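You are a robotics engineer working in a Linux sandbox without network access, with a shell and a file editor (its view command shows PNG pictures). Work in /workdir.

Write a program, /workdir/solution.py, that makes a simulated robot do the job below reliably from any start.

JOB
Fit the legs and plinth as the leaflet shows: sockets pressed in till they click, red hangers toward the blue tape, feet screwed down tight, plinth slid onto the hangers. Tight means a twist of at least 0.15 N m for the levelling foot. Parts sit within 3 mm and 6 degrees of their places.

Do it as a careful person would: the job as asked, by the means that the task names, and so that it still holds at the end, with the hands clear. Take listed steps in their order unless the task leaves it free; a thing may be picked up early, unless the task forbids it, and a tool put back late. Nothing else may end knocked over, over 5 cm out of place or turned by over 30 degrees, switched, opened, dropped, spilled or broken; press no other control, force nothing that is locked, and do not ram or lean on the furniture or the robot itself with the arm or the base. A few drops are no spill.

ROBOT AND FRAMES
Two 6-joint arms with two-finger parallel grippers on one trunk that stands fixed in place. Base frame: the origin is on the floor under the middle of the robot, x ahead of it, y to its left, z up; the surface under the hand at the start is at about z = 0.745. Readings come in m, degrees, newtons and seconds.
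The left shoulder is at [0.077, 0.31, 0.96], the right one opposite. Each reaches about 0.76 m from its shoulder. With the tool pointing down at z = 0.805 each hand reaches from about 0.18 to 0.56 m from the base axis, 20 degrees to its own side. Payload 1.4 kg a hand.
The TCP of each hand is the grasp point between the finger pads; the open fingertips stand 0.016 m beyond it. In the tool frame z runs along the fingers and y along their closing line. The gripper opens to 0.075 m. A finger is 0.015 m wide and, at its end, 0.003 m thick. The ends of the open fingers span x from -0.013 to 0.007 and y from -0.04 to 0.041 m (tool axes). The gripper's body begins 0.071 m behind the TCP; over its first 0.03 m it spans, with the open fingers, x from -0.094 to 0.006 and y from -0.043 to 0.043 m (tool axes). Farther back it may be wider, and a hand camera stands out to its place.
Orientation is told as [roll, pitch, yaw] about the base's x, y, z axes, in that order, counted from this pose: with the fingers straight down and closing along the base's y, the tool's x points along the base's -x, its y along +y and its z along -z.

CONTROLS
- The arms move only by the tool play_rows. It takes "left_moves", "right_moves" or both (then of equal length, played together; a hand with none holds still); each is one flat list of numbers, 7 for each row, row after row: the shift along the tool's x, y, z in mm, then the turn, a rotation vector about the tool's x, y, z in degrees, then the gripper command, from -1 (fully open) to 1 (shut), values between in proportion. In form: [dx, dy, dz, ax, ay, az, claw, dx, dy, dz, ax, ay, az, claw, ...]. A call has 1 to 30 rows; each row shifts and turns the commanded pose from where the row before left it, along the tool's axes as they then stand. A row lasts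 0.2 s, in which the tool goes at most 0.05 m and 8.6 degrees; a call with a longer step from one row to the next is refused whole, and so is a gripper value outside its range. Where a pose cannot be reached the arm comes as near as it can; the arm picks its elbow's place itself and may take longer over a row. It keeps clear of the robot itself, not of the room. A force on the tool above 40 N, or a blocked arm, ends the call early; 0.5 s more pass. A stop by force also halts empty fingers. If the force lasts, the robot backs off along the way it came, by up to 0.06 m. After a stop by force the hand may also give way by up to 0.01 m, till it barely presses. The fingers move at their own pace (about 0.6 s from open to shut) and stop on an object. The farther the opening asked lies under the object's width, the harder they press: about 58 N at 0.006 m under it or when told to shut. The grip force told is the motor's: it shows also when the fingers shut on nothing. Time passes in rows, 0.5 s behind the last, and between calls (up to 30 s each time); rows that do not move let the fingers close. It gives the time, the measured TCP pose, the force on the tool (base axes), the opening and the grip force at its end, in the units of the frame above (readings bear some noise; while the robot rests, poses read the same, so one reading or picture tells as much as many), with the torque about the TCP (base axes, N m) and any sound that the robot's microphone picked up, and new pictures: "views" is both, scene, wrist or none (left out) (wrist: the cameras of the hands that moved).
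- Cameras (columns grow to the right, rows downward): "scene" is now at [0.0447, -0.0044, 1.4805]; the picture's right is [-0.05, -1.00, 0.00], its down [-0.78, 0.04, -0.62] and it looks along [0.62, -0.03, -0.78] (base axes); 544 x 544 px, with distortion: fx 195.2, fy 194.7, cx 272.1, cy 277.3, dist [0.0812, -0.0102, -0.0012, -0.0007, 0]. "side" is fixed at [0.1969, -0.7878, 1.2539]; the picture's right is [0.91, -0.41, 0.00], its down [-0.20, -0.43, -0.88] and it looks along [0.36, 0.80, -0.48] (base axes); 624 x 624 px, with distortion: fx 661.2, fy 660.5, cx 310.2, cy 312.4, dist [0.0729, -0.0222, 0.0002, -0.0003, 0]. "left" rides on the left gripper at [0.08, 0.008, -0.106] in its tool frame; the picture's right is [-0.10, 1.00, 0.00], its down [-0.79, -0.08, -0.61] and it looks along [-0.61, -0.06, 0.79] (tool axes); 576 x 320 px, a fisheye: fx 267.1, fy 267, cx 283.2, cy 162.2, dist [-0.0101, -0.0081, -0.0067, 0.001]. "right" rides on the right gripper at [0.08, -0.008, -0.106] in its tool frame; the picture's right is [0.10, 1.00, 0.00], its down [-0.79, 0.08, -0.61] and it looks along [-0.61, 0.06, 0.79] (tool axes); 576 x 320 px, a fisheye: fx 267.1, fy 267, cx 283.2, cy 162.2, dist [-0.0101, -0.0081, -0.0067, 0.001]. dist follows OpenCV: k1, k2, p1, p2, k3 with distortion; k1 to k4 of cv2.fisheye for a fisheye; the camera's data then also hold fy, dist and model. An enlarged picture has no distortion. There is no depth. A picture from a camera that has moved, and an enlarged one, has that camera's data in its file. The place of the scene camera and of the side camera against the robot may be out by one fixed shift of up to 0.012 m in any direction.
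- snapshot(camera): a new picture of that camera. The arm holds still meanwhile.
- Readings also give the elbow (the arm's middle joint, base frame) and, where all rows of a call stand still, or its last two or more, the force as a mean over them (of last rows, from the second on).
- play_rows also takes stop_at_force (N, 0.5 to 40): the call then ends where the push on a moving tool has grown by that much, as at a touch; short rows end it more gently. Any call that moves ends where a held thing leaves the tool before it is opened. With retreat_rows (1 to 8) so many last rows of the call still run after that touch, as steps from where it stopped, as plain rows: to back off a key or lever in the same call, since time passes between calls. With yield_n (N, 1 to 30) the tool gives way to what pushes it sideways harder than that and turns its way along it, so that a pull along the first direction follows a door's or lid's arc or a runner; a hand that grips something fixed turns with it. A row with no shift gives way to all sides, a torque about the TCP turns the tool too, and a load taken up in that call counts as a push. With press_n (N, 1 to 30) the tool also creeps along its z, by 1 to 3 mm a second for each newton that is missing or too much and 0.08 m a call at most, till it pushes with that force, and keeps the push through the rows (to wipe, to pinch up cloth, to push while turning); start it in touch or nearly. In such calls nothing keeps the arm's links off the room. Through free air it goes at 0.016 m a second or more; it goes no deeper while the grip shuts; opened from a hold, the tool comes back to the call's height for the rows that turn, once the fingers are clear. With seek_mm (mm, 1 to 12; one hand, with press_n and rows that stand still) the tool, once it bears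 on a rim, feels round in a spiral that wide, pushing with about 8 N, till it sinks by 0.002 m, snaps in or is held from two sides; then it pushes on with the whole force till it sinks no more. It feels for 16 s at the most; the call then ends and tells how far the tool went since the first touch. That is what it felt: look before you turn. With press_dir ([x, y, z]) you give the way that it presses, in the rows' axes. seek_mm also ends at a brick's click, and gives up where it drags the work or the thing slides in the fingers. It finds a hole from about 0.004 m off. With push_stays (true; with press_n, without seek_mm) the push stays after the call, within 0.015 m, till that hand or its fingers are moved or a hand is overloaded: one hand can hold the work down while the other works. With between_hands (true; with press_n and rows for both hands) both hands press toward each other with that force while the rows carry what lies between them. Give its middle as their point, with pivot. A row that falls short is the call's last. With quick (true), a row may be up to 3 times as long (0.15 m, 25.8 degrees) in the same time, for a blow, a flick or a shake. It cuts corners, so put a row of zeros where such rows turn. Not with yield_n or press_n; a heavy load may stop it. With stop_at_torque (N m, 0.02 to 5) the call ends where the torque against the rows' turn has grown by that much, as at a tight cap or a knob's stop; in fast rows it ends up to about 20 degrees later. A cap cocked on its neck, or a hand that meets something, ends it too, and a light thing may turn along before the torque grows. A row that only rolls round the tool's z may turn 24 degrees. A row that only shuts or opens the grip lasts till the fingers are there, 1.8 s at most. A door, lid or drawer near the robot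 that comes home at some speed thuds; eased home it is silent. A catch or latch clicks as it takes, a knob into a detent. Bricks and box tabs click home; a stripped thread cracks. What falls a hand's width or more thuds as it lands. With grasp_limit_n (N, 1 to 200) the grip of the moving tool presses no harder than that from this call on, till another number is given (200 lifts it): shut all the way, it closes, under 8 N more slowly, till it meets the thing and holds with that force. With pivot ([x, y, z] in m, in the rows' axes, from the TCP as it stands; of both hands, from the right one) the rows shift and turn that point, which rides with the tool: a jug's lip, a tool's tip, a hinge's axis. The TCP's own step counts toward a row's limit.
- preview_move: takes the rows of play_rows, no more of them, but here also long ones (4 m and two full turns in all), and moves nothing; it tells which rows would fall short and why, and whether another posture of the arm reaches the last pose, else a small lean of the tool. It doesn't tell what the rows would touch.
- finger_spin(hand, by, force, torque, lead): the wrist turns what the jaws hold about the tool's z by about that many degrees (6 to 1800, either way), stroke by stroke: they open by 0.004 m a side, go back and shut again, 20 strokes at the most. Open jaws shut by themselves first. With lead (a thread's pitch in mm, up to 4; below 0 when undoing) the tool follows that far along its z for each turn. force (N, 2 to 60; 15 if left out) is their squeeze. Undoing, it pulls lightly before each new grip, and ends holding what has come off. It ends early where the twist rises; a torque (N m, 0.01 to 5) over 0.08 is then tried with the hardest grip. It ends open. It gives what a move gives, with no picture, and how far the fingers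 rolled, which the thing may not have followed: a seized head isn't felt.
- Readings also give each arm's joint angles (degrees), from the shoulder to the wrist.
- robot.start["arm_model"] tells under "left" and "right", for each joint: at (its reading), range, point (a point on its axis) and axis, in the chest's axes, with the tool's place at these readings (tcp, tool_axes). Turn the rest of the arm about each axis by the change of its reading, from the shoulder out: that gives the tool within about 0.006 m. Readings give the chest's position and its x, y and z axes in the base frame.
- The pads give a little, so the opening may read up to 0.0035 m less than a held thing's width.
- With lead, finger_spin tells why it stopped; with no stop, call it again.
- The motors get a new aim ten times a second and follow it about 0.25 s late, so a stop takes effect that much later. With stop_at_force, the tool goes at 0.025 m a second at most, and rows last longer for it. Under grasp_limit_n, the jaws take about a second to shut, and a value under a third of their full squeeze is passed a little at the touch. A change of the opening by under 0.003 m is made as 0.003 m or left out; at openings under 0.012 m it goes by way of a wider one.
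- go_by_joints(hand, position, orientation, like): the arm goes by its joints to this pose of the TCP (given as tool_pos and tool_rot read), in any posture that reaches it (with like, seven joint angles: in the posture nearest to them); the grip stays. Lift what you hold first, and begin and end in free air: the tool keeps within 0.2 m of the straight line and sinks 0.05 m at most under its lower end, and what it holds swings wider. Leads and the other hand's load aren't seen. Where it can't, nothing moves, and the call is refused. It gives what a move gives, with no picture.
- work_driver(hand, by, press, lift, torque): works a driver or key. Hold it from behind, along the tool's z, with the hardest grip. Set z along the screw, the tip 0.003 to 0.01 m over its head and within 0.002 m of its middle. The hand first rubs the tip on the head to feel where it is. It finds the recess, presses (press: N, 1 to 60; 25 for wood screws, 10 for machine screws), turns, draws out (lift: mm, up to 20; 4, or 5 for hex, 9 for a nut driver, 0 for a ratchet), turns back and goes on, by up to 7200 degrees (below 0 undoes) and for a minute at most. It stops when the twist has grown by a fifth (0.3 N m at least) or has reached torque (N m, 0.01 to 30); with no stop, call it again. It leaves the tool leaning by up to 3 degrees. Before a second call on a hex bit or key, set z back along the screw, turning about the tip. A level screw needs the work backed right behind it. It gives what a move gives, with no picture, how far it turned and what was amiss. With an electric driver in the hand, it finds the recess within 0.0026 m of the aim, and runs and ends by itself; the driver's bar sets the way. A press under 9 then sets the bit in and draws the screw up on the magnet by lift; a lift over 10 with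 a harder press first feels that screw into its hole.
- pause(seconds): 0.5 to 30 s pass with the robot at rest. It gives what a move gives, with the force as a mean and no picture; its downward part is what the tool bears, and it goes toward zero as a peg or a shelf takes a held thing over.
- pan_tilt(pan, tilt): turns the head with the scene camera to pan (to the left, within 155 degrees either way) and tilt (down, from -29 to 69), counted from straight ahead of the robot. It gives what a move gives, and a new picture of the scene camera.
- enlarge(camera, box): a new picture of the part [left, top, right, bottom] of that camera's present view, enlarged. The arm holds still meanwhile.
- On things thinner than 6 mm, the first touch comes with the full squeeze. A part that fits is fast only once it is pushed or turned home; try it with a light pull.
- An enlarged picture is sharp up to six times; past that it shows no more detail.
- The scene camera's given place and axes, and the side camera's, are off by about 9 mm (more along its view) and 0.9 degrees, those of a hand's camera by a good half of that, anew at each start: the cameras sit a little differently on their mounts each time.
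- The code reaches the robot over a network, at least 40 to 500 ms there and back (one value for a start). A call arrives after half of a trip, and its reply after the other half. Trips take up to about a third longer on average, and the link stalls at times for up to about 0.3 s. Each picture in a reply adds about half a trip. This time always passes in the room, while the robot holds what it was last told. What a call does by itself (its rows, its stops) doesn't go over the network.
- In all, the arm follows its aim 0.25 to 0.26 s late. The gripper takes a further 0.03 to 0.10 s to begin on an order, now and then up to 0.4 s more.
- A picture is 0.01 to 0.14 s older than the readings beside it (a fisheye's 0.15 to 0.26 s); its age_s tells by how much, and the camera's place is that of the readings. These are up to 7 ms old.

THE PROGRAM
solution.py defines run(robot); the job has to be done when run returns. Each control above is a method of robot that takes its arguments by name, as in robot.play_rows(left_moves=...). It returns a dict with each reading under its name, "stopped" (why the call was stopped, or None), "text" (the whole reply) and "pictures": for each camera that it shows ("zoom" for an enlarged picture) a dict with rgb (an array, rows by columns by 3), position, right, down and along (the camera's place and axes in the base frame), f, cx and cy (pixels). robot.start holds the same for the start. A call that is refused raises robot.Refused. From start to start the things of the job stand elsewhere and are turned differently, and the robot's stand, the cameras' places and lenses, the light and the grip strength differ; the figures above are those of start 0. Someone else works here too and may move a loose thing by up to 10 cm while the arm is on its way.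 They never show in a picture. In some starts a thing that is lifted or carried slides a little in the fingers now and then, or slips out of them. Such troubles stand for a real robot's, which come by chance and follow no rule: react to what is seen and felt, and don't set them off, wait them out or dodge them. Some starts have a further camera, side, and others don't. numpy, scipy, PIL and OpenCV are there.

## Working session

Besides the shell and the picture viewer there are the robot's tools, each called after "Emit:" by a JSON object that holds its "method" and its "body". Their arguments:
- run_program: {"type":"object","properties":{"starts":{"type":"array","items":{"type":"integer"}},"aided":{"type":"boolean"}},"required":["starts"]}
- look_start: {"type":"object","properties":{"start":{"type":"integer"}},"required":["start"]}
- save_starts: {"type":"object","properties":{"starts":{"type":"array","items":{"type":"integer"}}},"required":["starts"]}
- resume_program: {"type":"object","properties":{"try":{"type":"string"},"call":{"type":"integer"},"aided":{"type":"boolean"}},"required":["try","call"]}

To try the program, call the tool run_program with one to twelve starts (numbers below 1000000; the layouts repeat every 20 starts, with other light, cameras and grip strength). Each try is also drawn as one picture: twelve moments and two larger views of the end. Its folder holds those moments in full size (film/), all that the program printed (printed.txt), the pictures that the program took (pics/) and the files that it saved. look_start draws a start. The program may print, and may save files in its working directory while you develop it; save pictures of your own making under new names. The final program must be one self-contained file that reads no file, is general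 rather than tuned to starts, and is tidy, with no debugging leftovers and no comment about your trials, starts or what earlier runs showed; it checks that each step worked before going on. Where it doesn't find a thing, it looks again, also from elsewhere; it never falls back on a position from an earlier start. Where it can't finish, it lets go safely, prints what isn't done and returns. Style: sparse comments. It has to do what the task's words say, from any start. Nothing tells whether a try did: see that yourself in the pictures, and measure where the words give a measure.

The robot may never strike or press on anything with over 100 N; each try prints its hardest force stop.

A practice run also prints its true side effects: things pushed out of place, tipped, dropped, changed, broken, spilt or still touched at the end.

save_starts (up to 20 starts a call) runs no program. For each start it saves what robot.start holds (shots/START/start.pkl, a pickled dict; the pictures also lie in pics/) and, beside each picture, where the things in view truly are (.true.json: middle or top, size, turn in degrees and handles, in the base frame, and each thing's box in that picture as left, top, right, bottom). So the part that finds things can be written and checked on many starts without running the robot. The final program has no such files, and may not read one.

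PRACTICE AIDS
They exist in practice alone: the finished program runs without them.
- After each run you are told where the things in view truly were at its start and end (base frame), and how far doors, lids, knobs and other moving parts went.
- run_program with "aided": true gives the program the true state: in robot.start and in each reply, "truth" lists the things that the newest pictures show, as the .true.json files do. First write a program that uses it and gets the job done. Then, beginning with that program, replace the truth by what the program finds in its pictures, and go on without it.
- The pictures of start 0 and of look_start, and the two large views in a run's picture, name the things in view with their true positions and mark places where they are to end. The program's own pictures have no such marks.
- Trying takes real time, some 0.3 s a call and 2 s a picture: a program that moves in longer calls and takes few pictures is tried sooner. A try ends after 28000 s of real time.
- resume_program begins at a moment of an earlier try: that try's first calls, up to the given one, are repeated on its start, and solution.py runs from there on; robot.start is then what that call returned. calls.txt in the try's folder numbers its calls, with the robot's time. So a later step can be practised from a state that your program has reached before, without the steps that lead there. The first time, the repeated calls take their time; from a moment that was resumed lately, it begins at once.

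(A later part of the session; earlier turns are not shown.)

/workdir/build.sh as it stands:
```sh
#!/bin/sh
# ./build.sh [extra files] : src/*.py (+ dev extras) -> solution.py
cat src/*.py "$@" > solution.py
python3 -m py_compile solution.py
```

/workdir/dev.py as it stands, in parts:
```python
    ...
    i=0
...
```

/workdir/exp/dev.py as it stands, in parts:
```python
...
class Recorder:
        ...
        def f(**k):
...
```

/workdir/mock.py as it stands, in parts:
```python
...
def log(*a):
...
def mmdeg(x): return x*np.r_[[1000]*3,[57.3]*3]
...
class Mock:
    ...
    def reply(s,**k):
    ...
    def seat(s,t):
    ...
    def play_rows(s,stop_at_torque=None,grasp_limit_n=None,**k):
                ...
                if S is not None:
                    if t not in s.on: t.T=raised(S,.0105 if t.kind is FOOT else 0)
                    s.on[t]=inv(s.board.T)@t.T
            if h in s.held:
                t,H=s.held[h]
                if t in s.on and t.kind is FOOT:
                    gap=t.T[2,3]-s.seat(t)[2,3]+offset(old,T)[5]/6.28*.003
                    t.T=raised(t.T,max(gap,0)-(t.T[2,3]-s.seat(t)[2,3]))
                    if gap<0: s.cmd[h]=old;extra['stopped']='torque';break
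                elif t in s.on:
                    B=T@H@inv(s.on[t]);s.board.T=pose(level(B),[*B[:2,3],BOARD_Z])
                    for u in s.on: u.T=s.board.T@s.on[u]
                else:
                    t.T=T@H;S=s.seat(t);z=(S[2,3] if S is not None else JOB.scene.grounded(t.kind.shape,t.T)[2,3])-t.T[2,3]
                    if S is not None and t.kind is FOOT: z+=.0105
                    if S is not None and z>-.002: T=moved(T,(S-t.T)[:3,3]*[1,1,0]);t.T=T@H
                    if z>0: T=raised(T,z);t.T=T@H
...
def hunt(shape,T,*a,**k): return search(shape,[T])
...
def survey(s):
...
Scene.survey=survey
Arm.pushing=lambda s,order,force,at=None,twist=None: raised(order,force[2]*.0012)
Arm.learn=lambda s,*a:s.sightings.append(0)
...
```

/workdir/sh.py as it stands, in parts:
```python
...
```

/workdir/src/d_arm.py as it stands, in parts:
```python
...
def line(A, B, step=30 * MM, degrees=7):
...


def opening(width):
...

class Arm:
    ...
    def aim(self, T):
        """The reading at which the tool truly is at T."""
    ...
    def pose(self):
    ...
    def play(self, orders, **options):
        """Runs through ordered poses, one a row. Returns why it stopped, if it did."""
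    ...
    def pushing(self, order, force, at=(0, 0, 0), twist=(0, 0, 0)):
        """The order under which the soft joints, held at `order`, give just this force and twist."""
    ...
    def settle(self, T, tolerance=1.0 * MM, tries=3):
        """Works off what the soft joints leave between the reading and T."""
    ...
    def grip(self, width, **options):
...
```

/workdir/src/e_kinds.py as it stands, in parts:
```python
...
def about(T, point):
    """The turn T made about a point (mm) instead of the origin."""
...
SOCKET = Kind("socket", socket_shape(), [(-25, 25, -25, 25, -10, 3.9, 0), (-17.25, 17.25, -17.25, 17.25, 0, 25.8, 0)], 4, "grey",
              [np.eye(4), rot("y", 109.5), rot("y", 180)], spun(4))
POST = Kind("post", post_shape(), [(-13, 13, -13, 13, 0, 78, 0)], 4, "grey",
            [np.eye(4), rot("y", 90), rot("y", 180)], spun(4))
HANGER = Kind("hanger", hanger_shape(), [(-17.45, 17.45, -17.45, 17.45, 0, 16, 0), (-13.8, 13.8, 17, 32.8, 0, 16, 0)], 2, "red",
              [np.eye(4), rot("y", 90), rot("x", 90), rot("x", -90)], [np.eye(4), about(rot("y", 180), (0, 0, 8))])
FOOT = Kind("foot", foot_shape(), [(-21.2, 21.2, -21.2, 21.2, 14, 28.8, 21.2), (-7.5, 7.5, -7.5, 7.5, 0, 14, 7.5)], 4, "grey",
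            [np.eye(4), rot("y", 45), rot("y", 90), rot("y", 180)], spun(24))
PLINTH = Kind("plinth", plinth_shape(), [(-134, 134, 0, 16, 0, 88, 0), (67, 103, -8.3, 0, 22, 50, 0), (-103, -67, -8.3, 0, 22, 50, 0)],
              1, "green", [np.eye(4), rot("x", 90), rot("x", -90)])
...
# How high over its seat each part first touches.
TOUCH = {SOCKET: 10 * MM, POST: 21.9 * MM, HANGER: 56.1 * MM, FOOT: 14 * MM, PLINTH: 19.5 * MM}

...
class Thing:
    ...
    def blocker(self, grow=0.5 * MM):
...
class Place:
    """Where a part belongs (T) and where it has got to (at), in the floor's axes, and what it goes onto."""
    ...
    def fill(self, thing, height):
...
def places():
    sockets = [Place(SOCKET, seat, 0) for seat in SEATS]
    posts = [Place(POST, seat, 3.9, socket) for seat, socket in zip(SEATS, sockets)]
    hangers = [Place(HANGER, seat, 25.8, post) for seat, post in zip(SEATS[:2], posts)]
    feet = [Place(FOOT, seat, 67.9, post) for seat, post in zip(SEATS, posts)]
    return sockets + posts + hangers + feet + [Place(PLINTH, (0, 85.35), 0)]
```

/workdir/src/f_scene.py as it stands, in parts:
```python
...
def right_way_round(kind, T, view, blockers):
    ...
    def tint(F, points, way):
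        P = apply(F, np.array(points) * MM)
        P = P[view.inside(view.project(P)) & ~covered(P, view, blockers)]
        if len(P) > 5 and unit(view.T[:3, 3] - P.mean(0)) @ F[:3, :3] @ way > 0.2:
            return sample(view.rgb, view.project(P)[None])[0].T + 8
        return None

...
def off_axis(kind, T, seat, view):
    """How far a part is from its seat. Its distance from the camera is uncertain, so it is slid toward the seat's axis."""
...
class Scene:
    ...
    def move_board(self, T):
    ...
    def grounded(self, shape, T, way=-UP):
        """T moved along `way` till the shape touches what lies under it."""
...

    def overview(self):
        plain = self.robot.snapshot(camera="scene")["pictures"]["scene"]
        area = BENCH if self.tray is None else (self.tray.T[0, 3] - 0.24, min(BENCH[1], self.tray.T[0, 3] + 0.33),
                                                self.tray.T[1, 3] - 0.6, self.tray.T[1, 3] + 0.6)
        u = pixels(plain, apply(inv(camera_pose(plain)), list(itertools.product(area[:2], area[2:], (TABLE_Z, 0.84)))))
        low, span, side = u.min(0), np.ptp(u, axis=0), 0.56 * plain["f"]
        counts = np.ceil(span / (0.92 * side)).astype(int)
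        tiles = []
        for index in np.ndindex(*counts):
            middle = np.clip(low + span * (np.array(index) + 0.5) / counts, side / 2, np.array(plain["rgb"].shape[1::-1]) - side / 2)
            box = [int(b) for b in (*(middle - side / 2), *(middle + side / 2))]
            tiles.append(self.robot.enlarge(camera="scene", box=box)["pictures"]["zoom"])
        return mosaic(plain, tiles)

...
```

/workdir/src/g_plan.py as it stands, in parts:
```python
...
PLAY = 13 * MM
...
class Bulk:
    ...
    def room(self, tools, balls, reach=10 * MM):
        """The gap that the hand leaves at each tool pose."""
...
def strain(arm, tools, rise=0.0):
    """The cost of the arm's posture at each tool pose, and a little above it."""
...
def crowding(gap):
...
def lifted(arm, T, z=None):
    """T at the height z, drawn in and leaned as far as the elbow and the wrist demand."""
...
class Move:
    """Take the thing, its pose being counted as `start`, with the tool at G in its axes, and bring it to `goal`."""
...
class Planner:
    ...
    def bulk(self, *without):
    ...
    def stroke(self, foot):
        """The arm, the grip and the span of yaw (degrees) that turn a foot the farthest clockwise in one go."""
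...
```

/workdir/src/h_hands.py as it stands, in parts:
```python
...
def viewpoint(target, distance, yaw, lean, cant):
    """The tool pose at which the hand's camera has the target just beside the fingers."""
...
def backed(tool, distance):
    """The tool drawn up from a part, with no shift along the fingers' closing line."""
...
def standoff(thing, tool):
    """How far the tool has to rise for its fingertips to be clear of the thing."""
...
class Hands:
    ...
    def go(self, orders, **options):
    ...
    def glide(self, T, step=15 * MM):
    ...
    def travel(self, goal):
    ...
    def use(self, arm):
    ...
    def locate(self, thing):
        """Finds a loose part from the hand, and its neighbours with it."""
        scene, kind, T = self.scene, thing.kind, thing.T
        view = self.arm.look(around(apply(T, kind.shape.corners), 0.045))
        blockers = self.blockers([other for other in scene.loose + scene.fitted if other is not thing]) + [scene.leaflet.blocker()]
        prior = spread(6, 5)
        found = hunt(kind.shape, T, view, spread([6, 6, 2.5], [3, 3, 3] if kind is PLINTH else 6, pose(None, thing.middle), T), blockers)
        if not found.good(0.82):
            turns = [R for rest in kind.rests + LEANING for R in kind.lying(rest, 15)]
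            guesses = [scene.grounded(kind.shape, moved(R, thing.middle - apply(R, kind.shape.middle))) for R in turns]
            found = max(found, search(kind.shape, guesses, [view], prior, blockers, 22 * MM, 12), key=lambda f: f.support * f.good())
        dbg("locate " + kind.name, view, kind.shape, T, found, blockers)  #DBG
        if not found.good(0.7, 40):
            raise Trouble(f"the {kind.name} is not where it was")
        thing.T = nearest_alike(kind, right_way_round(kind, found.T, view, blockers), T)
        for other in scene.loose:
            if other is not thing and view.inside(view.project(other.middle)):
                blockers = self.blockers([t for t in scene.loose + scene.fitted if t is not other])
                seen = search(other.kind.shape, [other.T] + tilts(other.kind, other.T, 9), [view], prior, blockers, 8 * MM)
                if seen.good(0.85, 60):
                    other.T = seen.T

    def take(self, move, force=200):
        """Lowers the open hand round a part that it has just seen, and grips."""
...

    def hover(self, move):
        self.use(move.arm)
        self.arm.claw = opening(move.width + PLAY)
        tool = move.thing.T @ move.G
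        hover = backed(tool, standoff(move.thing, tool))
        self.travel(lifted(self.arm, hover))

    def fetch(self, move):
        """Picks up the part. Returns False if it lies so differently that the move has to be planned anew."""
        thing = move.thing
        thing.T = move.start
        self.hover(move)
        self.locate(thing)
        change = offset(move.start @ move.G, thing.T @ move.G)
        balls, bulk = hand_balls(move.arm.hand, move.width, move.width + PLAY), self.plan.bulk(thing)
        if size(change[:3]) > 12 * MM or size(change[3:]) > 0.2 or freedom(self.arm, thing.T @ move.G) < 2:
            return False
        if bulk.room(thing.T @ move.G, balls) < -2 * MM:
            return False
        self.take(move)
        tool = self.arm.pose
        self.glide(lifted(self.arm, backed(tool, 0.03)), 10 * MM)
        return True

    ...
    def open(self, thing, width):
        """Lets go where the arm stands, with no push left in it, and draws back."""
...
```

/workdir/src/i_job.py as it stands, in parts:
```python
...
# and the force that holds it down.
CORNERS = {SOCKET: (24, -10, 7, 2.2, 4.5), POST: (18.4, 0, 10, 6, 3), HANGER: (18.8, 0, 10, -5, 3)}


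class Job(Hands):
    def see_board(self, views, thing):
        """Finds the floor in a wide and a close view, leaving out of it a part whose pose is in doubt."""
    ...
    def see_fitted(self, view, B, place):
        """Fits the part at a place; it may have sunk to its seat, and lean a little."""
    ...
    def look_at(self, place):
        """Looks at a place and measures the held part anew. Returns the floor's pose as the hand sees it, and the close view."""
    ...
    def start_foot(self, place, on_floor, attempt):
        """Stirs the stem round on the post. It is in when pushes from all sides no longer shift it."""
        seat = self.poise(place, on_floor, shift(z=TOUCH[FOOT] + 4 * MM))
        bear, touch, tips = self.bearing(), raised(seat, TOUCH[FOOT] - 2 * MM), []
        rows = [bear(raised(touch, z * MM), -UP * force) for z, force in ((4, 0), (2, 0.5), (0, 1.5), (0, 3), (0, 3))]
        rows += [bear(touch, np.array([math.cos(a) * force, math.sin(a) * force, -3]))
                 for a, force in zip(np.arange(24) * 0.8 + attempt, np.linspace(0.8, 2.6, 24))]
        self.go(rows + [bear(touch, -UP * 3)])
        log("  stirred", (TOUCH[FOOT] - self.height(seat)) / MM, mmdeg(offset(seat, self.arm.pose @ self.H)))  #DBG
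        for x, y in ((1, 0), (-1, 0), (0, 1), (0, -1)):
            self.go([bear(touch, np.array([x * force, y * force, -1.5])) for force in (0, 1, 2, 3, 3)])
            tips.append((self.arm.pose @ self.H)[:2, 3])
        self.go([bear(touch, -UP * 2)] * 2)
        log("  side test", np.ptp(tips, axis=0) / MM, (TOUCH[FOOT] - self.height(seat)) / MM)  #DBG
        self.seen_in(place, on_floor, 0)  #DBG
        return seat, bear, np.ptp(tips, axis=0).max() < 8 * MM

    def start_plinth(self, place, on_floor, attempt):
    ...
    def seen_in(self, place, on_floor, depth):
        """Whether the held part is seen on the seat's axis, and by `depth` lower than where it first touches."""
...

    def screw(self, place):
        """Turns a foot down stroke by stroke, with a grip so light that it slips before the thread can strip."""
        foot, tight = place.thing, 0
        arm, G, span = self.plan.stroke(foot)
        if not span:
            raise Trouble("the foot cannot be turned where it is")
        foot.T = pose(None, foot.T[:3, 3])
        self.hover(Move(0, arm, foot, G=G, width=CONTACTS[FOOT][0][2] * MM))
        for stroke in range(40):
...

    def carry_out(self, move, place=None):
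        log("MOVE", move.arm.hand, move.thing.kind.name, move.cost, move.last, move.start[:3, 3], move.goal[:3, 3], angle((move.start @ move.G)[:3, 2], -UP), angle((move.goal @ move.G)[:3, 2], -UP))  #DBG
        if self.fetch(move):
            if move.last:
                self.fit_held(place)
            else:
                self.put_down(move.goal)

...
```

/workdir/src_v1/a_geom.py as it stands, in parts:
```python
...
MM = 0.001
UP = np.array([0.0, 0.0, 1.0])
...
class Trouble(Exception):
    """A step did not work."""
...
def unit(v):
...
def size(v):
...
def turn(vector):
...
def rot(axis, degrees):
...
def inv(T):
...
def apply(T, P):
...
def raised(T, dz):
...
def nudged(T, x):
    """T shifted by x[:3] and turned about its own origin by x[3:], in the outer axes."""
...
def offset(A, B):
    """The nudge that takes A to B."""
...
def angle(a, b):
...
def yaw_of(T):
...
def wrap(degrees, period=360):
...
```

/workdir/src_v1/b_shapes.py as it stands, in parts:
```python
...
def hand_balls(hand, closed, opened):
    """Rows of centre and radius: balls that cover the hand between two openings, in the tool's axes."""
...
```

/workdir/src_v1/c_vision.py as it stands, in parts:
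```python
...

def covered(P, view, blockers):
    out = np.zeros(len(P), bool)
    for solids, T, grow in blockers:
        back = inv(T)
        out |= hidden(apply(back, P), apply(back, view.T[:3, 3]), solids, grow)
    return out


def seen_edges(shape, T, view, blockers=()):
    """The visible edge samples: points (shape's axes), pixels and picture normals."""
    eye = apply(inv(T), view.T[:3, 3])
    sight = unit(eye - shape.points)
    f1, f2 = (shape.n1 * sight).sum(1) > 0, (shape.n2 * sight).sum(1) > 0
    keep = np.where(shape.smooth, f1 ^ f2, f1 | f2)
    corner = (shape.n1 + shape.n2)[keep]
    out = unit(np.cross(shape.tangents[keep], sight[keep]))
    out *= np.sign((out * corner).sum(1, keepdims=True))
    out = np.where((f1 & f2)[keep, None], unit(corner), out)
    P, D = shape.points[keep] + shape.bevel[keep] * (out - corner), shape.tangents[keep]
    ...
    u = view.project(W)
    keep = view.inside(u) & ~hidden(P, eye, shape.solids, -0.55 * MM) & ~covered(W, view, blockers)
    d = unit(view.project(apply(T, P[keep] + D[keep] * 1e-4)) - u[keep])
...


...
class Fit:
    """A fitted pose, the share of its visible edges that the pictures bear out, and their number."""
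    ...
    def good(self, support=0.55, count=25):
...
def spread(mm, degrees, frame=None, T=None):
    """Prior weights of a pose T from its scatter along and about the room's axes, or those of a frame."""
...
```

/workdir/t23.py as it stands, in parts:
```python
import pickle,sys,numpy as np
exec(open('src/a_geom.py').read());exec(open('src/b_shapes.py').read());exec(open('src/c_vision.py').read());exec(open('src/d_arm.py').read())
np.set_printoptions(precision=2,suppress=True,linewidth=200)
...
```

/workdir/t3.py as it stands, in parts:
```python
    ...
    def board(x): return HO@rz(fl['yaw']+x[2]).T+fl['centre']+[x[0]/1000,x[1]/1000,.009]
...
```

```bash
cd /workdir && python3 sh.py 016_start78 w450 32 33 39 24; python3 - <<'E'
import cv2,glob
a=cv2.imread('/tmp/a.png');print(a.shape)
E
```

```text
(900, 1350, 3)
```

View /tmp/a.png

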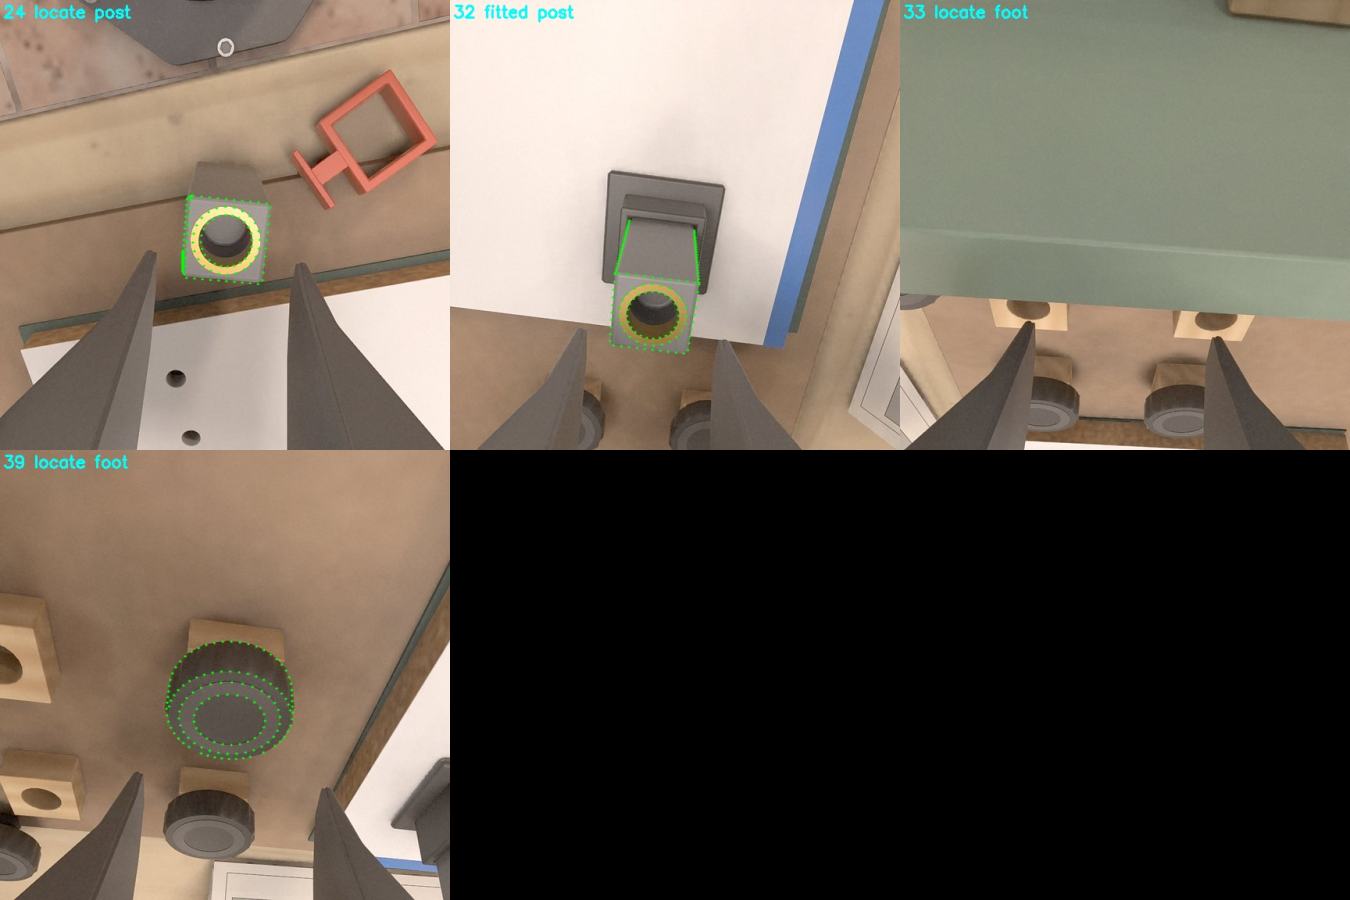

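```bash
cd /workdir && cat > sub.py <<'E'
def sub(path, pairs):
    s=open(path).read()
    for a,b in pairs:
        assert s.count(a)==1,(path,a[:80],s.count(a))
        s=s.replace(a,b)
    open(path,'w').write(s)
def cut(path,start,end,new):
    """replace from the line holding start up to (not including) the line holding end"""
    s=open(path).read();assert s.count(start)==1,(start,s.count(start));i=s.index(start);j=s.index(end,i) if end else len(s)
    open(path,'w').write(s[:i]+new+s[j:])
E
python3 - <<'E'
from sub import *
sub('src/c_vision.py',[
('''def covered(P, view, blockers):
''','''def covered(P, camera, blockers):
'''),
('''apply(back, view.T[:3, 3]), solids, grow)''','''apply(back, camera[:3, 3]), solids, grow)'''),
('~covered(W, view, blockers)','~covered(W, view.T, blockers)'),
])
sub('src/f_scene.py',[('~covered(P, view, blockers)','~covered(P, view.T, blockers)')])
sub('src/e_kinds.py',[('Place(FOOT, seat, 67.9, post)','Place(FOOT, seat, 67.1, post)'),('FOOT: 14 * MM','FOOT: 14.8 * MM')])
sub('src/h_hands.py',[
('''        found = hunt(kind.shape, T, view, spread([6, 6, 2.5], [3, 3, 3] if kind is PLINTH else 6, pose(None, thing.middle), T), blockers)
''','''        found, centre, yaw = Fit(T), pose(None, thing.middle), 3 if kind is PLINTH else 7
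        for guess, tilt in ((scene.settled(kind, T), 1), (T, 6)):
            if not found.good(0.87):
                seen = hunt(kind.shape, guess, view, spread([6, 6, 2.5], [tilt, tilt, yaw], centre, guess), blockers)
                found = max(found, seen, key=lambda f: f.merit)
'''),
('''    def hover(self, move):
        self.use(move.arm)
        self.arm.claw = opening(move.width + PLAY)
        tool = move.thing.T @ move.G
        hover = backed(tool, standoff(move.thing, tool))
        self.travel(lifted(self.arm, hover))
''','''    def over(self, move):
        tool = move.thing.T @ move.G
        return lifted(move.arm, backed(tool, standoff(move.thing, tool)))

    def hover(self, move):
        self.use(move.arm)
        self.arm.claw = opening(move.width + PLAY)
        self.travel(self.over(move))

    def hidden_share(self, thing, arm, tool):
        others = [other.blocker() for other in self.scene.loose + self.scene.fitted + [self.scene.leaflet] if other is not thing]
        return covered(apply(thing.T, thing.kind.shape.points[::8]), tool @ arm.mount, others).mean()

    def look_out(self, thing, arms):
        """Takes a hand to where its camera has a clear view of the thing."""
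        tools = np.array([viewpoint(thing.middle, distance, yaw, lean, 0)
                          for distance in (0.2, 0.25) for yaw in range(-180, 180, 20) for lean in (-15, 0, 15, 30, 45)])
        options = []
        for arm in arms:
            cost = strain(arm, tools) + crowding(self.plan.bulk().room(tools, hand_balls(arm.hand, 0.03, 0.075), 0.03) - 12 * MM)
            options += [(cost[i] + 30 * self.hidden_share(thing, arm, tools[i]), arm, tools[i]) for i in np.argsort(cost)[:25]]
        cost, arm, tool = min(options, key=lambda o: o[0])
        if cost == np.inf:
            raise Trouble(f"the {thing.kind.name} is out of the hands' sight")
        self.use(arm)
        self.travel(tool)
'''),
('''        self.hover(move)
        self.locate(thing)
        change''','''        hidden = self.hidden_share(thing, move.arm, self.over(move)) > 0.4
        if hidden:
            self.look_out(thing, [move.arm])
        else:
            self.hover(move)
        self.locate(thing)
        change'''),
('''            return False
        self.take(move)
''','''            return False
        if hidden:
            self.hover(move)
        self.take(move)
'''),
])
sub('src/f_scene.py',[
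('''    def overview(self):''','''    def settled(self, kind, T):
        """T turned into the nearest way of lying flat, if that is near."""
        ups = np.array([(rest @ same)[2, :3] for rest in kind.rests for same in kind.same]) @ T[:3, :3].T
        up = ups[ups[:, 2].argmax()]
        if angle(up, UP) > 9:
            return T
        upright = pose(turn(unit(np.cross(up, UP)) * math.radians(angle(up, UP))))
        return self.grounded(kind.shape, about(upright, apply(T, kind.shape.middle) / MM) @ T)

    def overview(self):'''),
])
sub('src/i_job.py',[
('''        self.seen_in(place, on_floor, 0)  #DBG
        return seat, bear, np.ptp(tips, axis=0).max() < 8 * MM
''','''        travel = np.ptp(tips, axis=0).max()
        return seat, bear, travel < 7.5 * MM or travel < 12 * MM and self.seen_in(place, on_floor, 0.8 * MM)
'''),
('''CORNERS = {SOCKET: (24, -10, 7, 2.2, 4.5), POST: (18.4, 0, 10, 6, 3), HANGER: (18.8, 0, 10, -5, 3)}
''','''CORNERS = {SOCKET: (24, -10, 7, 2.2, 4.5), POST: (18.4, 0, 10, 6, 3), HANGER: (18.8, 0, 10, -5, 3)}
PITCH, FOOT_WIDTH = 3 * MM, 42.4 * MM
# The twist that is ordered on a foot, in N m: well over the 0.15 that is asked for, as the joints' friction takes its share.
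TWIST = 0.55
'''),
])
cut('src/i_job.py','    def screw(self, place):','    def carry_out(','''    def holds_twist(self):
        """Twists the held foot while pressing on it, so that the floor stays put. Returns whether it turns no further."""
        arm = self.arm
        for i in range(9):
            before = arm.read
            arm.play(line(arm.ordered, arm.pushing(before, -UP * 10, self.H[:3, 3], -UP * TWIST), 12 * MM, 2))
            turned = -math.degrees(offset(before, arm.read)[5])
            log("    twist", turned, arm.reply[arm.hand + "_ft_torque"], arm.force, arm.width / MM)  #DBG
            if i and turned < 0.6:
                return True
        return False

    def wind(self, T, span, near):
        """Turns the held foot through one stroke, slowly when it is near its seat. Returns the turn and whether it is tight."""
        arm, start, tight = self.arm, self.arm.read, False

        def order(degrees, force):
            return arm.pushing(arm.aim(T @ rot("z", -degrees) @ inv(self.H)), -UP * force, self.H[:3, 3])

        if near:
            self.go([order(0, force) for force in (2, 4, 6, 8)])
        stop = arm.play([order(s, 8 if near else 2) for s in np.linspace(0, span, 1 + math.ceil(span / (3 if near else 8)))[1:]],
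                        stop_at_torque=0.15 if near else 0.25)
        log("  wound", -math.degrees(offset(start, arm.read)[5]), span, near, stop, arm.reply[arm.hand + "_ft_torque"], arm.width / MM)  #DBG
        if stop and arm.width > FOOT_WIDTH - 6 * MM:
            arm.grip(0, grasp_limit_n=200)
            tight = self.holds_twist()
        return -math.degrees(offset(start, arm.read)[5]), tight

    def screw(self, place):
        """Turns a foot down stroke by stroke till it is seen on its seat and holds against the twist."""
        foot, gaps, sunk, tight, near, before = place.thing, [], 0.0, False, False, None
        arm, G, span = self.plan.stroke(foot)
        if not span:
            raise Trouble("the foot cannot be turned where it is")
        foot.T = planned = pose(None, foot.T[:3, 3])
        self.hover(Move(0, arm, foot, G=G, width=FOOT_WIDTH))
        self.H = inv(G)
        for _ in range(10 + 1500 // span):
            B, view = self.look_at(place)
            found = self.see_fitted(view, B, place)
            miss = off_axis(FOOT, found.T, B @ place.T, view)
            if not found.good(0.5, 20) or size(miss[:2]) > 6 * MM:
                raise Trouble("the foot is not on its post")
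            gaps.append(miss[2] + sunk)
            gap = np.median(gaps[-5:]) - sunk
            dragged = near and wrap(yaw_of(before) - yaw_of(B)) > 8
            log("  stroke: gap", gap / MM, miss / MM, "yaw", yaw_of(B), B[:2, 3], tight, dragged)  #DBG
            place.done = (tight or dragged) and min(gap, miss[2]) < 1.5 * MM
            place.fill(foot, 0 if place.done else gap)
            T, before = pose(None, (B @ place.at)[:3, 3] + miss * [1, 1, 0]), B
            if place.done or size((T - planned)[:2, 3]) > 12 * MM:
                break
            self.go([arm.aim(T @ rot("z", -s) @ G) for s in np.arange(max(0, -math.degrees(offset(T @ G, arm.pose)[5])), 4, -8)])
            self.glide(T @ G, 10 * MM)
            arm.settle(T @ G, 1.5 * MM, 2)
            near = gap - PITCH * span / 360 < 1 * MM
            arm.grip(0, grasp_limit_n=200 if near else 25)
            if abs(arm.width - FOOT_WIDTH) > 4 * MM:
                raise Trouble("the foot is not in the fingers")
            turned, tight = self.wind(T, span, near)
            sunk += PITCH * turned / 360
            arm.play(line(arm.ordered, arm.read, 10 * MM))
            arm.grip(FOOT_WIDTH + PLAY, grasp_limit_n=200)
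        self.scene.move_board(self.scene.board.T)
        self.open(foot, FOOT_WIDTH)

''')
E
cat > exp/e12.py <<'E'


_work=Job.work
def _work2(job):
    _work(job);s=job.scene;log('DONE',[int(p.done) for p in s.places])
    if not STRIP or not all(p.done for p in s.places[10:14]) or int(CUR['r'].clock)%2: return
    place=s.places[12];foot=place.thing;arm,G,span=job.plan.stroke(foot);foot.T=pose(None,foot.T[:3,3])
    job.hover(Move(0,arm,foot,G=G,width=.0424));B,view=job.look_at(place);T=pose(None,(B@place.at)[:3,3]);job.glide(T@G,10*MM);arm.settle(T@G,1.5*MM,2)
    arm.grip(0,grasp_limit_n=200);r0=arm.read;arm.heard=''
    for tw in (.3,.3,.5,.5,.7,.7,.9,.9,1.1,1.1,1.4,1.4,1.7,1.7):
        arm.play(line(arm.ordered,arm.pushing(arm.read,-UP*18,inv(G)[:3,3],-UP*tw),12*MM,2));log('  strip',tw,mmdeg(offset(r0,arm.read))[5],arm.reply[arm.hand+'_ft_torque'],arm.heard)
    job.open(foot,.0424);log('yaw',yaw_of(B),yaw_of(job.look_at(place)[0]));job.survey()
STRIP=True
Job.work=_work2
LIMIT=2600
E
python3 - <<'E'
s=open('/workdir/mock.py').read()
s=s.replace("if gap<0: s.cmd[h]=old;extra['stopped']='torque';break","if gap<0: s.cmd[h]=old;extra['stopped']='torque';break")
s=s.replace("Arm.pushing=lambda s,order,force,at=None,twist=None: raised(order,force[2]*.0012)","Arm.pushing=lambda s,order,force,at=None,twist=(0,0,0): nudged(order,np.r_[0,0,force[2]*.0012,0,0,twist[2]/9.5])")
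open('/workdir/mock.py','w').write(s)
E
python3 mock.py 18 3| cut -c1-600
```

```text
18 24s sim 1376 calls 831 pics 243 done 15: Lso1 Lso0 Rpo~0 Rfo~0 Rha~3 DRAG right [-80. -40.   0.   0.   0.   0.] Lso~8 Rso1 Lso2 Lpo0 Rpo0 Lpo0 Lpo3 Rha6 Rha~9 Rha1 Rfo4 Rfo0 Rfo1 Rfo1 Rpl2
3 20s sim 1297 calls 782 pics 227 done 15: Lso0 Lso1 Lso1 Lso~13 Rso1 Rpo0 Lpo0 Lpo1 Lpo0 Rha10 Rha~28 Rha~10 Lha2 Rfo2 Rfo13 Rfo0 Rfo2 Rpl18
```

```bash
cd /workdir && ./build.sh exp/dev.py exp/e12.py
```

```text
(no output)
```

Emit:
{"method": "run_program", "body": {"starts": [100,101,103,104,107,108,115,118]}}

```text
start 100: the program ran to its end; ended at 1877 s after 1201 calls; force stops 0; side effects: none; picture: runs/017_start100/film.png
truly, at the start (base frame, m): upturned unit floor middle [0.517, -0.01, 0.765], turned -94.0 degrees; square leg post middle [0.562, 0.248, 0.793], turned -9.0 degrees; square leg post middle [0.431, 0.195, 0.793], turned 44.0 degrees; square leg post middle [0.526, 0.348, 0.793], turned 71.0 degrees; square leg post middle [0.356, 0.234, 0.793], turned -1.0 degrees; plinth hanger middle [0.383, -0.244, 0.762], turned -170.0 degrees; plinth hanger middle [0.454, -0.301, 0.762], turned -27.0 degrees; short plinth middle [0.497, -0.403, 0.798], turned 179.0 degrees; knock in leg socket middle [0.352, 0.385, 0.768], turned 53.0 degrees; knock in leg socket middle [0.645, 0.336, 0.772], turned -64.0 degrees; knock in leg socket middle [0.428, 0.286, 0.772], turned -30.0 degrees; knock in leg socket middle [0.642, 0.256, 0.772], turned -154.0 degrees; levelling foot middle [0.599, -0.224, 0.769], turned -91.0 degrees; levelling foot middle [0.357, -0.317, 0.768], turned 0.0 degrees; levelling foot middle [0.519, -0.223, 0.769], turned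 -91.0 degrees; levelling foot middle [0.518, -0.303, 0.769], turned -91.0 degrees
truly, at the end (base frame, m): upturned unit floor middle [0.448, 0.031, 0.765], turned -95.0 degrees; square leg post middle [0.492, -0.059, 0.817], turned -5.0 degrees; square leg post middle [0.381, 0.122, 0.817], turned -97.0 degrees; square leg post middle [0.366, -0.048, 0.817], turned 84.0 degrees; square leg post middle [0.507, 0.111, 0.817], turned -7.0 degrees; plinth hanger middle [0.515, 0.11, 0.808], turned -97.0 degrees; plinth hanger middle [0.5, -0.06, 0.808], turned -95.0 degrees; short plinth middle [0.558, 0.029, 0.866], turned -123.0 degrees; knock in leg socket middle [0.381, 0.122, 0.782], turned -95.0 degrees; knock in leg socket middle [0.493, -0.058, 0.782], turned -95.0 degrees; knock in leg socket middle [0.366, -0.048, 0.782], turned -5.0 degrees; knock in leg socket middle [0.507, 0.111, 0.782], turned 175.0 degrees; levelling foot middle [0.366, -0.048, 0.855], turned -99.0 degrees; levelling foot middle [0.507, 0.111, 0.855], turned -158.0 degrees; levelling foot middle [0.492, -0.059, 0.855], turned -93.0 degrees; levelling foot middle [0.381, 0.122, 0.855], turned 62.0 degrees

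start 101: the program ran to its end; ended at 857 s after 469 calls; force stops 0; side effects: none; picture: runs/017_start101/film.png
truly, at the start (base frame, m): upturned unit floor middle [0.565, -0.04, 0.765], turned -90.0 degrees; square leg post middle [0.604, 0.152, 0.793], turned 105.0 degrees; square leg post middle [0.409, 0.194, 0.793], turned -72.0 degrees; square leg post middle [0.397, 0.306, 0.793], turned 64.0 degrees; square leg post middle [0.766, 0.306, 0.758], turned 11.0 degrees; plinth hanger middle [0.4, -0.038, 0.762], turned -148.0 degrees; plinth hanger middle [0.502, -0.317, 0.762], turned -176.0 degrees; short plinth middle [0.55, -0.421, 0.798], turned 180.0 degrees; knock in leg socket middle [0.648, 0.328, 0.772], turned 7.0 degrees; knock in leg socket middle [0.519, 0.39, 0.768], turned 85.0 degrees; knock in leg socket middle [0.468, 0.27, 0.772], turned 117.0 degrees; knock in leg socket middle [0.513, 0.169, 0.773], turned 117.0 degrees; levelling foot middle [0.415, -0.233, 0.768], turned -171.0 degrees; levelling foot middle [0.686, -0.348, 0.768], turned -9.0 degrees; levelling foot middle [0.568, -0.277, 0.769], turned 39.0 degrees; levelling foot middle [0.577, -0.366, 0.768], turned -14.0 degrees
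truly, at the end (base frame, m): upturned unit floor middle [0.487, -0.017, 0.765], turned -90.0 degrees; square leg post middle [0.41, -0.101, 0.818], turned 0.0 degrees; square leg post middle [0.538, -0.103, 0.817], turned -90.0 degrees; square leg post middle [0.54, 0.068, 0.817], turned 89.0 degrees; square leg post middle [0.766, 0.306, 0.758], turned 11.0 degrees; plinth hanger middle [0.429, -0.516, 0.753], turned 150.0 degrees; plinth hanger middle [0.501, -0.317, 0.762], turned -176.0 degrees; short plinth middle [0.55, -0.421, 0.798], turned 180.0 degrees; knock in leg socket middle [0.538, -0.103, 0.782], turned 0.0 degrees; knock in leg socket middle [0.413, 0.068, 0.782], turned 0.0 degrees; knock in leg socket middle [0.411, -0.102, 0.783], turned 90.0 degrees; knock in leg socket middle [0.54, 0.067, 0.782], turned 90.0 degrees; levelling foot middle [0.415, -0.233, 0.768], turned -171.0 degrees; levelling foot middle [0.686, -0.348, 0.768], turned -9.0 degrees; levelling foot middle [0.568, -0.277, 0.769], turned 39.0 degrees; levelling foot middle [0.577, -0.366, 0.768], turned -14.0 degrees
Giving up: no post can be brought to its place
Not done: 1 x post, 2 x hanger, 4 x foot, 1 x plinth

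start 103: the program ran to its end; ended at 885 s after 614 calls; force stops 0; side effects: none; picture: runs/017_start103/film.png
truly, at the start (base frame, m): upturned unit floor middle [0.408, 0.012, 0.765], turned -90.0 degrees; square leg post middle [0.45, 0.293, 0.793], turned 175.0 degrees; square leg post middle [0.272, 0.409, 0.793], turned -164.0 degrees; square leg post middle [0.264, 0.225, 0.793], turned -134.0 degrees; square leg post middle [0.243, 0.017, 0.793], turned 135.0 degrees; plinth hanger middle [0.236, -0.301, 0.761], turned -116.0 degrees; plinth hanger middle [0.345, -0.258, 0.762], turned 157.0 degrees; short plinth middle [0.431, -0.337, 0.798], turned 6.0 degrees; knock in leg socket middle [0.552, 0.386, 0.768], turned 136.0 degrees; knock in leg socket middle [0.366, 0.349, 0.772], turned 25.0 degrees; knock in leg socket middle [0.454, 0.392, 0.772], turned -93.0 degrees; knock in leg socket middle [0.281, 0.333, 0.772], turned 164.0 degrees; levelling foot middle [0.543, -0.162, 0.768], turned -170.0 degrees; levelling foot middle [0.496, -0.267, 0.769], turned -90.0 degrees; levelling foot middle [0.348, -0.168, 0.768], turned 14.0 degrees; levelling foot middle [0.416, -0.268, 0.769], turned -90.0 degrees
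truly, at the end (base frame, m): upturned unit floor middle [0.408, 0.009, 0.765], turned -89.0 degrees; square leg post middle [0.331, 0.093, 0.818], turned 91.0 degrees; square leg post middle [0.457, 0.095, 0.817], turned 91.0 degrees; square leg post middle [0.334, -0.077, 0.817], turned -89.0 degrees; square leg post middle [0.461, -0.075, 0.817], turned -180.0 degrees; plinth hanger middle [0.234, -0.301, 0.761], turned -117.0 degrees; plinth hanger middle [0.468, -0.075, 0.808], turned -89.0 degrees; short plinth middle [0.431, -0.337, 0.798], turned 6.0 degrees; knock in leg socket middle [0.461, -0.075, 0.782], turned -179.0 degrees; knock in leg socket middle [0.334, -0.077, 0.782], turned 91.0 degrees; knock in leg socket middle [0.331, 0.093, 0.783], turned -89.0 degrees; knock in leg socket middle [0.458, 0.095, 0.782], turned 91.0 degrees; levelling foot middle [0.543, -0.162, 0.768], turned -170.0 degrees; levelling foot middle [0.496, -0.268, 0.769], turned -90.0 degrees; levelling foot middle [0.348, -0.168, 0.768], turned 14.0 degrees; levelling foot middle [0.416, -0.268, 0.769], turned -90.0 degrees
Giving up: the arm cannot get there
Not done: 1 x hanger, 4 x foot, 1 x plinth

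start 104: the program ran to its end; ended at 2117 s after 1279 calls; force stops 0; side effects: none; picture: runs/017_start104/film.png
truly, at the start (base frame, m): upturned unit floor middle [0.433, 0.06, 0.765], turned -13.0 degrees; square leg post middle [0.52, 0.25, 0.793], turned -122.0 degrees; square leg post middle [0.39, 0.463, 0.793], turned 22.0 degrees; square leg post middle [0.303, 0.383, 0.793], turned 21.0 degrees; square leg post middle [0.574, 0.24, 0.793], turned 12.0 degrees; plinth hanger middle [0.318, -0.133, 0.762], turned -77.0 degrees; plinth hanger middle [0.363, -0.255, 0.762], turned -28.0 degrees; short plinth middle [0.45, -0.321, 0.798], turned -180.0 degrees; knock in leg socket middle [0.588, 0.313, 0.772], turned 38.0 degrees; knock in leg socket middle [0.46, 0.483, 0.768], turned -98.0 degrees; knock in leg socket middle [0.545, 0.418, 0.772], turned 21.0 degrees; knock in leg socket middle [0.455, 0.275, 0.773], turned -90.0 degrees; levelling foot middle [0.55, -0.14, 0.769], turned -90.0 degrees; levelling foot middle [0.552, -0.256, 0.769], turned 145.0 degrees; levelling foot middle [0.46, -0.164, 0.769], turned -48.0 degrees; levelling foot middle [0.448, -0.267, 0.768], turned -173.0 degrees
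truly, at the end (base frame, m): upturned unit floor middle [0.419, 0.076, 0.765], turned -13.0 degrees; square leg post middle [0.485, -0.016, 0.817], turned -104.0 degrees; square leg post middle [0.348, 0.146, 0.817], turned -11.0 degrees; square leg post middle [0.513, 0.108, 0.817], turned 79.0 degrees; square leg post middle [0.319, 0.022, 0.817], turned -104.0 degrees; plinth hanger middle [0.515, 0.115, 0.808], turned -9.0 degrees; plinth hanger middle [0.349, 0.153, 0.808], turned -9.0 degrees; short plinth middle [0.436, 0.165, 0.818], turned -13.0 degrees; knock in leg socket middle [0.485, -0.016, 0.782], turned -13.0 degrees; knock in leg socket middle [0.319, 0.022, 0.782], turned 167.0 degrees; knock in leg socket middle [0.513, 0.108, 0.782], turned -13.0 degrees; knock in leg socket middle [0.348, 0.146, 0.782], turned 167.0 degrees; levelling foot middle [0.319, 0.022, 0.855], turned -16.0 degrees; levelling foot middle [0.485, -0.016, 0.855], turned -136.0 degrees; levelling foot middle [0.348, 0.146, 0.855], turned -31.0 degrees; levelling foot middle [0.513, 0.108, 0.855], turned 161.0 degrees

start 107: the program ran to its end; ended at 2605 s after 1307 calls; force stops 0; side effects: legset plinth is still touched; picture: runs/017_start107/film.png
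truly, at the start (base frame, m): upturned unit floor middle [0.414, 0.109, 0.765], turned -91.0 degrees; square leg post middle [0.254, 0.204, 0.793], turned -71.0 degrees; square leg post middle [0.262, 0.293, 0.793], turned -14.0 degrees; square leg post middle [0.494, 0.293, 0.793], turned 62.0 degrees; square leg post middle [0.306, 0.592, 0.758], turned -6.0 degrees; plinth hanger middle [0.243, 0.0, 0.762], turned 137.0 degrees; plinth hanger middle [0.342, -0.161, 0.762], turned 79.0 degrees; short plinth middle [0.523, -0.302, 0.798], turned 25.0 degrees; knock in leg socket middle [0.498, 0.452, 0.772], turned 107.0 degrees; knock in leg socket middle [0.53, 0.367, 0.772], turned -144.0 degrees; knock in leg socket middle [0.244, 0.403, 0.768], turned -71.0 degrees; knock in leg socket middle [0.365, 0.541, 0.768], turned 168.0 degrees; levelling foot middle [0.215, -0.142, 0.767], turned -87.0 degrees; levelling foot middle [0.427, -0.143, 0.769], turned 68.0 degrees; levelling foot middle [0.566, -0.132, 0.759], turned 86.0 degrees; levelling foot middle [0.33, -0.305, 0.769], turned 96.0 degrees
truly, at the end (base frame, m): upturned unit floor middle [0.381, 0.107, 0.765], turned -89.0 degrees; square leg post middle [0.432, 0.193, 0.817], turned -179.0 degrees; square leg post middle [0.308, 0.021, 0.817], turned 180.0 degrees; square leg post middle [0.435, 0.024, 0.817], turned 1.0 degrees; square leg post middle [0.305, 0.191, 0.817], turned 180.0 degrees; plinth hanger middle [0.44, 0.193, 0.808], turned -89.0 degrees; plinth hanger middle [0.443, 0.024, 0.808], turned -89.0 degrees; short plinth middle [0.47, 0.114, 0.861], turned -89.0 degrees; knock in leg socket middle [0.305, 0.191, 0.782], turned -89.0 degrees; knock in leg socket middle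 [0.432, 0.193, 0.782], turned -179.0 degrees; knock in leg socket middle [0.435, 0.023, 0.782], turned 1.0 degrees; knock in leg socket middle [0.308, 0.021, 0.782], turned 1.0 degrees; levelling foot middle [0.305, 0.191, 0.855], turned 105.0 degrees; levelling foot middle [0.435, 0.024, 0.855], turned 40.0 degrees; levelling foot middle [0.308, 0.021, 0.855], turned 35.0 degrees; levelling foot middle [0.432, 0.193, 0.855], turned 120.0 degrees

start 108: the program ran to its end; ended at 2601 s after 1522 calls; force stops 0; side effects: legset plinth is still touched; picture: runs/017_start108/film.png
truly, at the start (base frame, m): upturned unit floor middle [0.458, -0.034, 0.765], turned -89.0 degrees; square leg post middle [0.399, 0.173, 0.793], turned -80.0 degrees; square leg post middle [0.295, 0.03, 0.793], turned -25.0 degrees; square leg post middle [0.565, 0.246, 0.793], turned -55.0 degrees; square leg post middle [0.521, 0.248, 0.793], turned -86.0 degrees; plinth hanger middle [0.297, -0.35, 0.762], turned -58.0 degrees; plinth hanger middle [0.386, -0.296, 0.762], turned 8.0 degrees; short plinth middle [0.45, -0.415, 0.798], turned -179.0 degrees; knock in leg socket middle [0.427, 0.39, 0.768], turned -33.0 degrees; knock in leg socket middle [0.417, 0.282, 0.773], turned -25.0 degrees; knock in leg socket middle [0.279, 0.312, 0.768], turned 84.0 degrees; knock in leg socket middle [0.538, 0.383, 0.768], turned -100.0 degrees; levelling foot middle [0.499, -0.225, 0.769], turned 12.0 degrees; levelling foot middle [0.586, -0.316, 0.768], turned -152.0 degrees; levelling foot middle [0.293, -0.238, 0.768], turned 57.0 degrees; levelling foot middle [0.459, -0.29, 0.769], turned -9.0 degrees
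truly, at the end (base frame, m): upturned unit floor middle [0.385, -0.058, 0.765], turned -80.0 degrees; square leg post middle [0.422, 0.035, 0.817], turned -170.0 degrees; square leg post middle [0.451, -0.133, 0.817], turned -170.0 degrees; square leg post middle [0.297, 0.013, 0.817], turned -172.0 degrees; square leg post middle [0.325, -0.153, 0.817], turned -171.0 degrees; plinth hanger middle [0.429, 0.036, 0.808], turned -80.0 degrees; plinth hanger middle [0.458, -0.132, 0.808], turned -80.0 degrees; short plinth middle [0.326, -0.51, 0.789], turned 150.0 degrees; knock in leg socket middle [0.325, -0.154, 0.782], turned -170.0 degrees; knock in leg socket middle [0.297, 0.013, 0.782], turned -80.0 degrees; knock in leg socket middle [0.451, -0.133, 0.782], turned -170.0 degrees; knock in leg socket middle [0.422, 0.035, 0.782], turned -170.0 degrees; levelling foot middle [0.451, -0.133, 0.855], turned 21.0 degrees; levelling foot middle [0.297, 0.013, 0.855], turned 115.0 degrees; levelling foot middle [0.422, 0.035, 0.855], turned 96.0 degrees; levelling foot middle [0.325, -0.153, 0.855], turned 64.0 degrees

start 115: the program ran to its end; ended at 2165 s after 1250 calls; force stops 0; side effects: none; picture: runs/017_start115/film.png
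truly, at the start (base frame, m): upturned unit floor middle [0.348, 0.074, 0.765], turned 180.0 degrees; square leg post middle [0.546, 0.268, 0.793], turned -172.0 degrees; square leg post middle [0.37, 0.291, 0.793], turned -106.0 degrees; square leg post middle [0.26, 0.425, 0.793], turned -20.0 degrees; square leg post middle [0.492, 0.224, 0.795], turned -59.0 degrees; plinth hanger middle [0.324, -0.079, 0.762], turned 92.0 degrees; plinth hanger middle [0.254, -0.181, 0.762], turned -24.0 degrees; short plinth middle [0.401, -0.278, 0.798], turned 180.0 degrees; knock in leg socket middle [0.568, 0.458, 0.768], turned 25.0 degrees; knock in leg socket middle [0.372, 0.371, 0.772], turned 89.0 degrees; knock in leg socket middle [0.382, 0.468, 0.772], turned -64.0 degrees; knock in leg socket middle [0.247, 0.24, 0.768], turned -152.0 degrees; levelling foot middle [0.535, -0.102, 0.769], turned 25.0 degrees; levelling foot middle [0.553, -0.216, 0.768], turned -94.0 degrees; levelling foot middle [0.422, -0.097, 0.769], turned -90.0 degrees; levelling foot middle [0.39, -0.191, 0.769], turned -79.0 degrees
truly, at the end (base frame, m): upturned unit floor middle [0.322, 0.065, 0.765], turned 167.0 degrees; square leg post middle [0.255, 0.157, 0.817], turned -14.0 degrees; square leg post middle [0.421, 0.12, 0.817], turned 76.0 degrees; square leg post middle [0.393, -0.004, 0.817], turned -103.0 degrees; square leg post middle [0.228, 0.033, 0.817], turned -102.0 degrees; plinth hanger middle [0.392, -0.012, 0.808], turned 167.0 degrees; plinth hanger middle [0.226, 0.025, 0.808], turned 168.0 degrees; short plinth middle [0.303, -0.025, 0.818], turned 167.0 degrees; knock in leg socket middle [0.393, -0.004, 0.782], turned -103.0 degrees; knock in leg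 socket middle [0.227, 0.033, 0.782], turned -13.0 degrees; knock in leg socket middle [0.255, 0.157, 0.782], turned 167.0 degrees; knock in leg socket middle [0.421, 0.12, 0.782], turned 167.0 degrees; levelling foot middle [0.393, -0.004, 0.855], turned 7.0 degrees; levelling foot middle [0.228, 0.033, 0.855], turned -56.0 degrees; levelling foot middle [0.421, 0.12, 0.855], turned -137.0 degrees; levelling foot middle [0.255, 0.157, 0.855], turned -128.0 degrees

start 118: the program ran to its end; ended at 2197 s after 1202 calls; force stops 0; side effects: none; picture: runs/017_start118/film.png
truly, at the start (base frame, m): upturned unit floor middle [0.473, -0.005, 0.765], turned -91.0 degrees; square leg post middle [0.339, 0.39, 0.793], turned 134.0 degrees; square leg post middle [0.39, 0.442, 0.784], turned 133.0 degrees; square leg post middle [0.586, 0.393, 0.793], turned 164.0 degrees; square leg post middle [0.304, -0.033, 0.793], turned 73.0 degrees; plinth hanger middle [0.295, 0.027, 0.76], turned -155.0 degrees; plinth hanger middle [0.342, -0.32, 0.762], turned -159.0 degrees; short plinth middle [0.45, -0.386, 0.798], turned 179.0 degrees; knock in leg socket middle [0.56, 0.303, 0.773], turned -91.0 degrees; knock in leg socket middle [0.373, 0.207, 0.772], turned -159.0 degrees; knock in leg socket middle [0.379, 0.291, 0.772], turned 0.0 degrees; knock in leg socket middle [0.501, 0.392, 0.772], turned -25.0 degrees; levelling foot middle [0.554, -0.207, 0.769], turned -91.0 degrees; levelling foot middle [0.599, -0.319, 0.768], turned 149.0 degrees; levelling foot middle [0.474, -0.205, 0.769], turned -91.0 degrees; levelling foot middle [0.511, -0.33, 0.768], turned 158.0 degrees
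truly, at the end (base frame, m): upturned unit floor middle [0.413, -0.052, 0.765], turned -93.0 degrees; square leg post middle [0.334, -0.133, 0.817], turned 86.0 degrees; square leg post middle [0.469, 0.03, 0.817], turned 87.0 degrees; square leg post middle [0.342, 0.037, 0.817], turned -94.0 degrees; square leg post middle [0.46, -0.14, 0.817], turned -93.0 degrees; plinth hanger middle [0.476, 0.029, 0.808], turned -93.0 degrees; plinth hanger middle [0.468, -0.141, 0.808], turned -93.0 degrees; short plinth middle [0.502, -0.057, 0.818], turned -93.0 degrees; knock in leg socket middle [0.334, -0.133, 0.782], turned 177.0 degrees; knock in leg socket middle [0.469, 0.03, 0.782], turned 87.0 degrees; knock in leg socket middle [0.461, -0.139, 0.782], turned 177.0 degrees; knock in leg socket middle [0.342, 0.037, 0.782], turned -93.0 degrees; levelling foot middle [0.469, 0.03, 0.855], turned -84.0 degrees; levelling foot middle [0.342, 0.037, 0.855], turned 148.0 degrees; levelling foot middle [0.334, -0.133, 0.855], turned -4.0 degrees; levelling foot middle [0.46, -0.14, 0.855], turned 92.0 degrees
```

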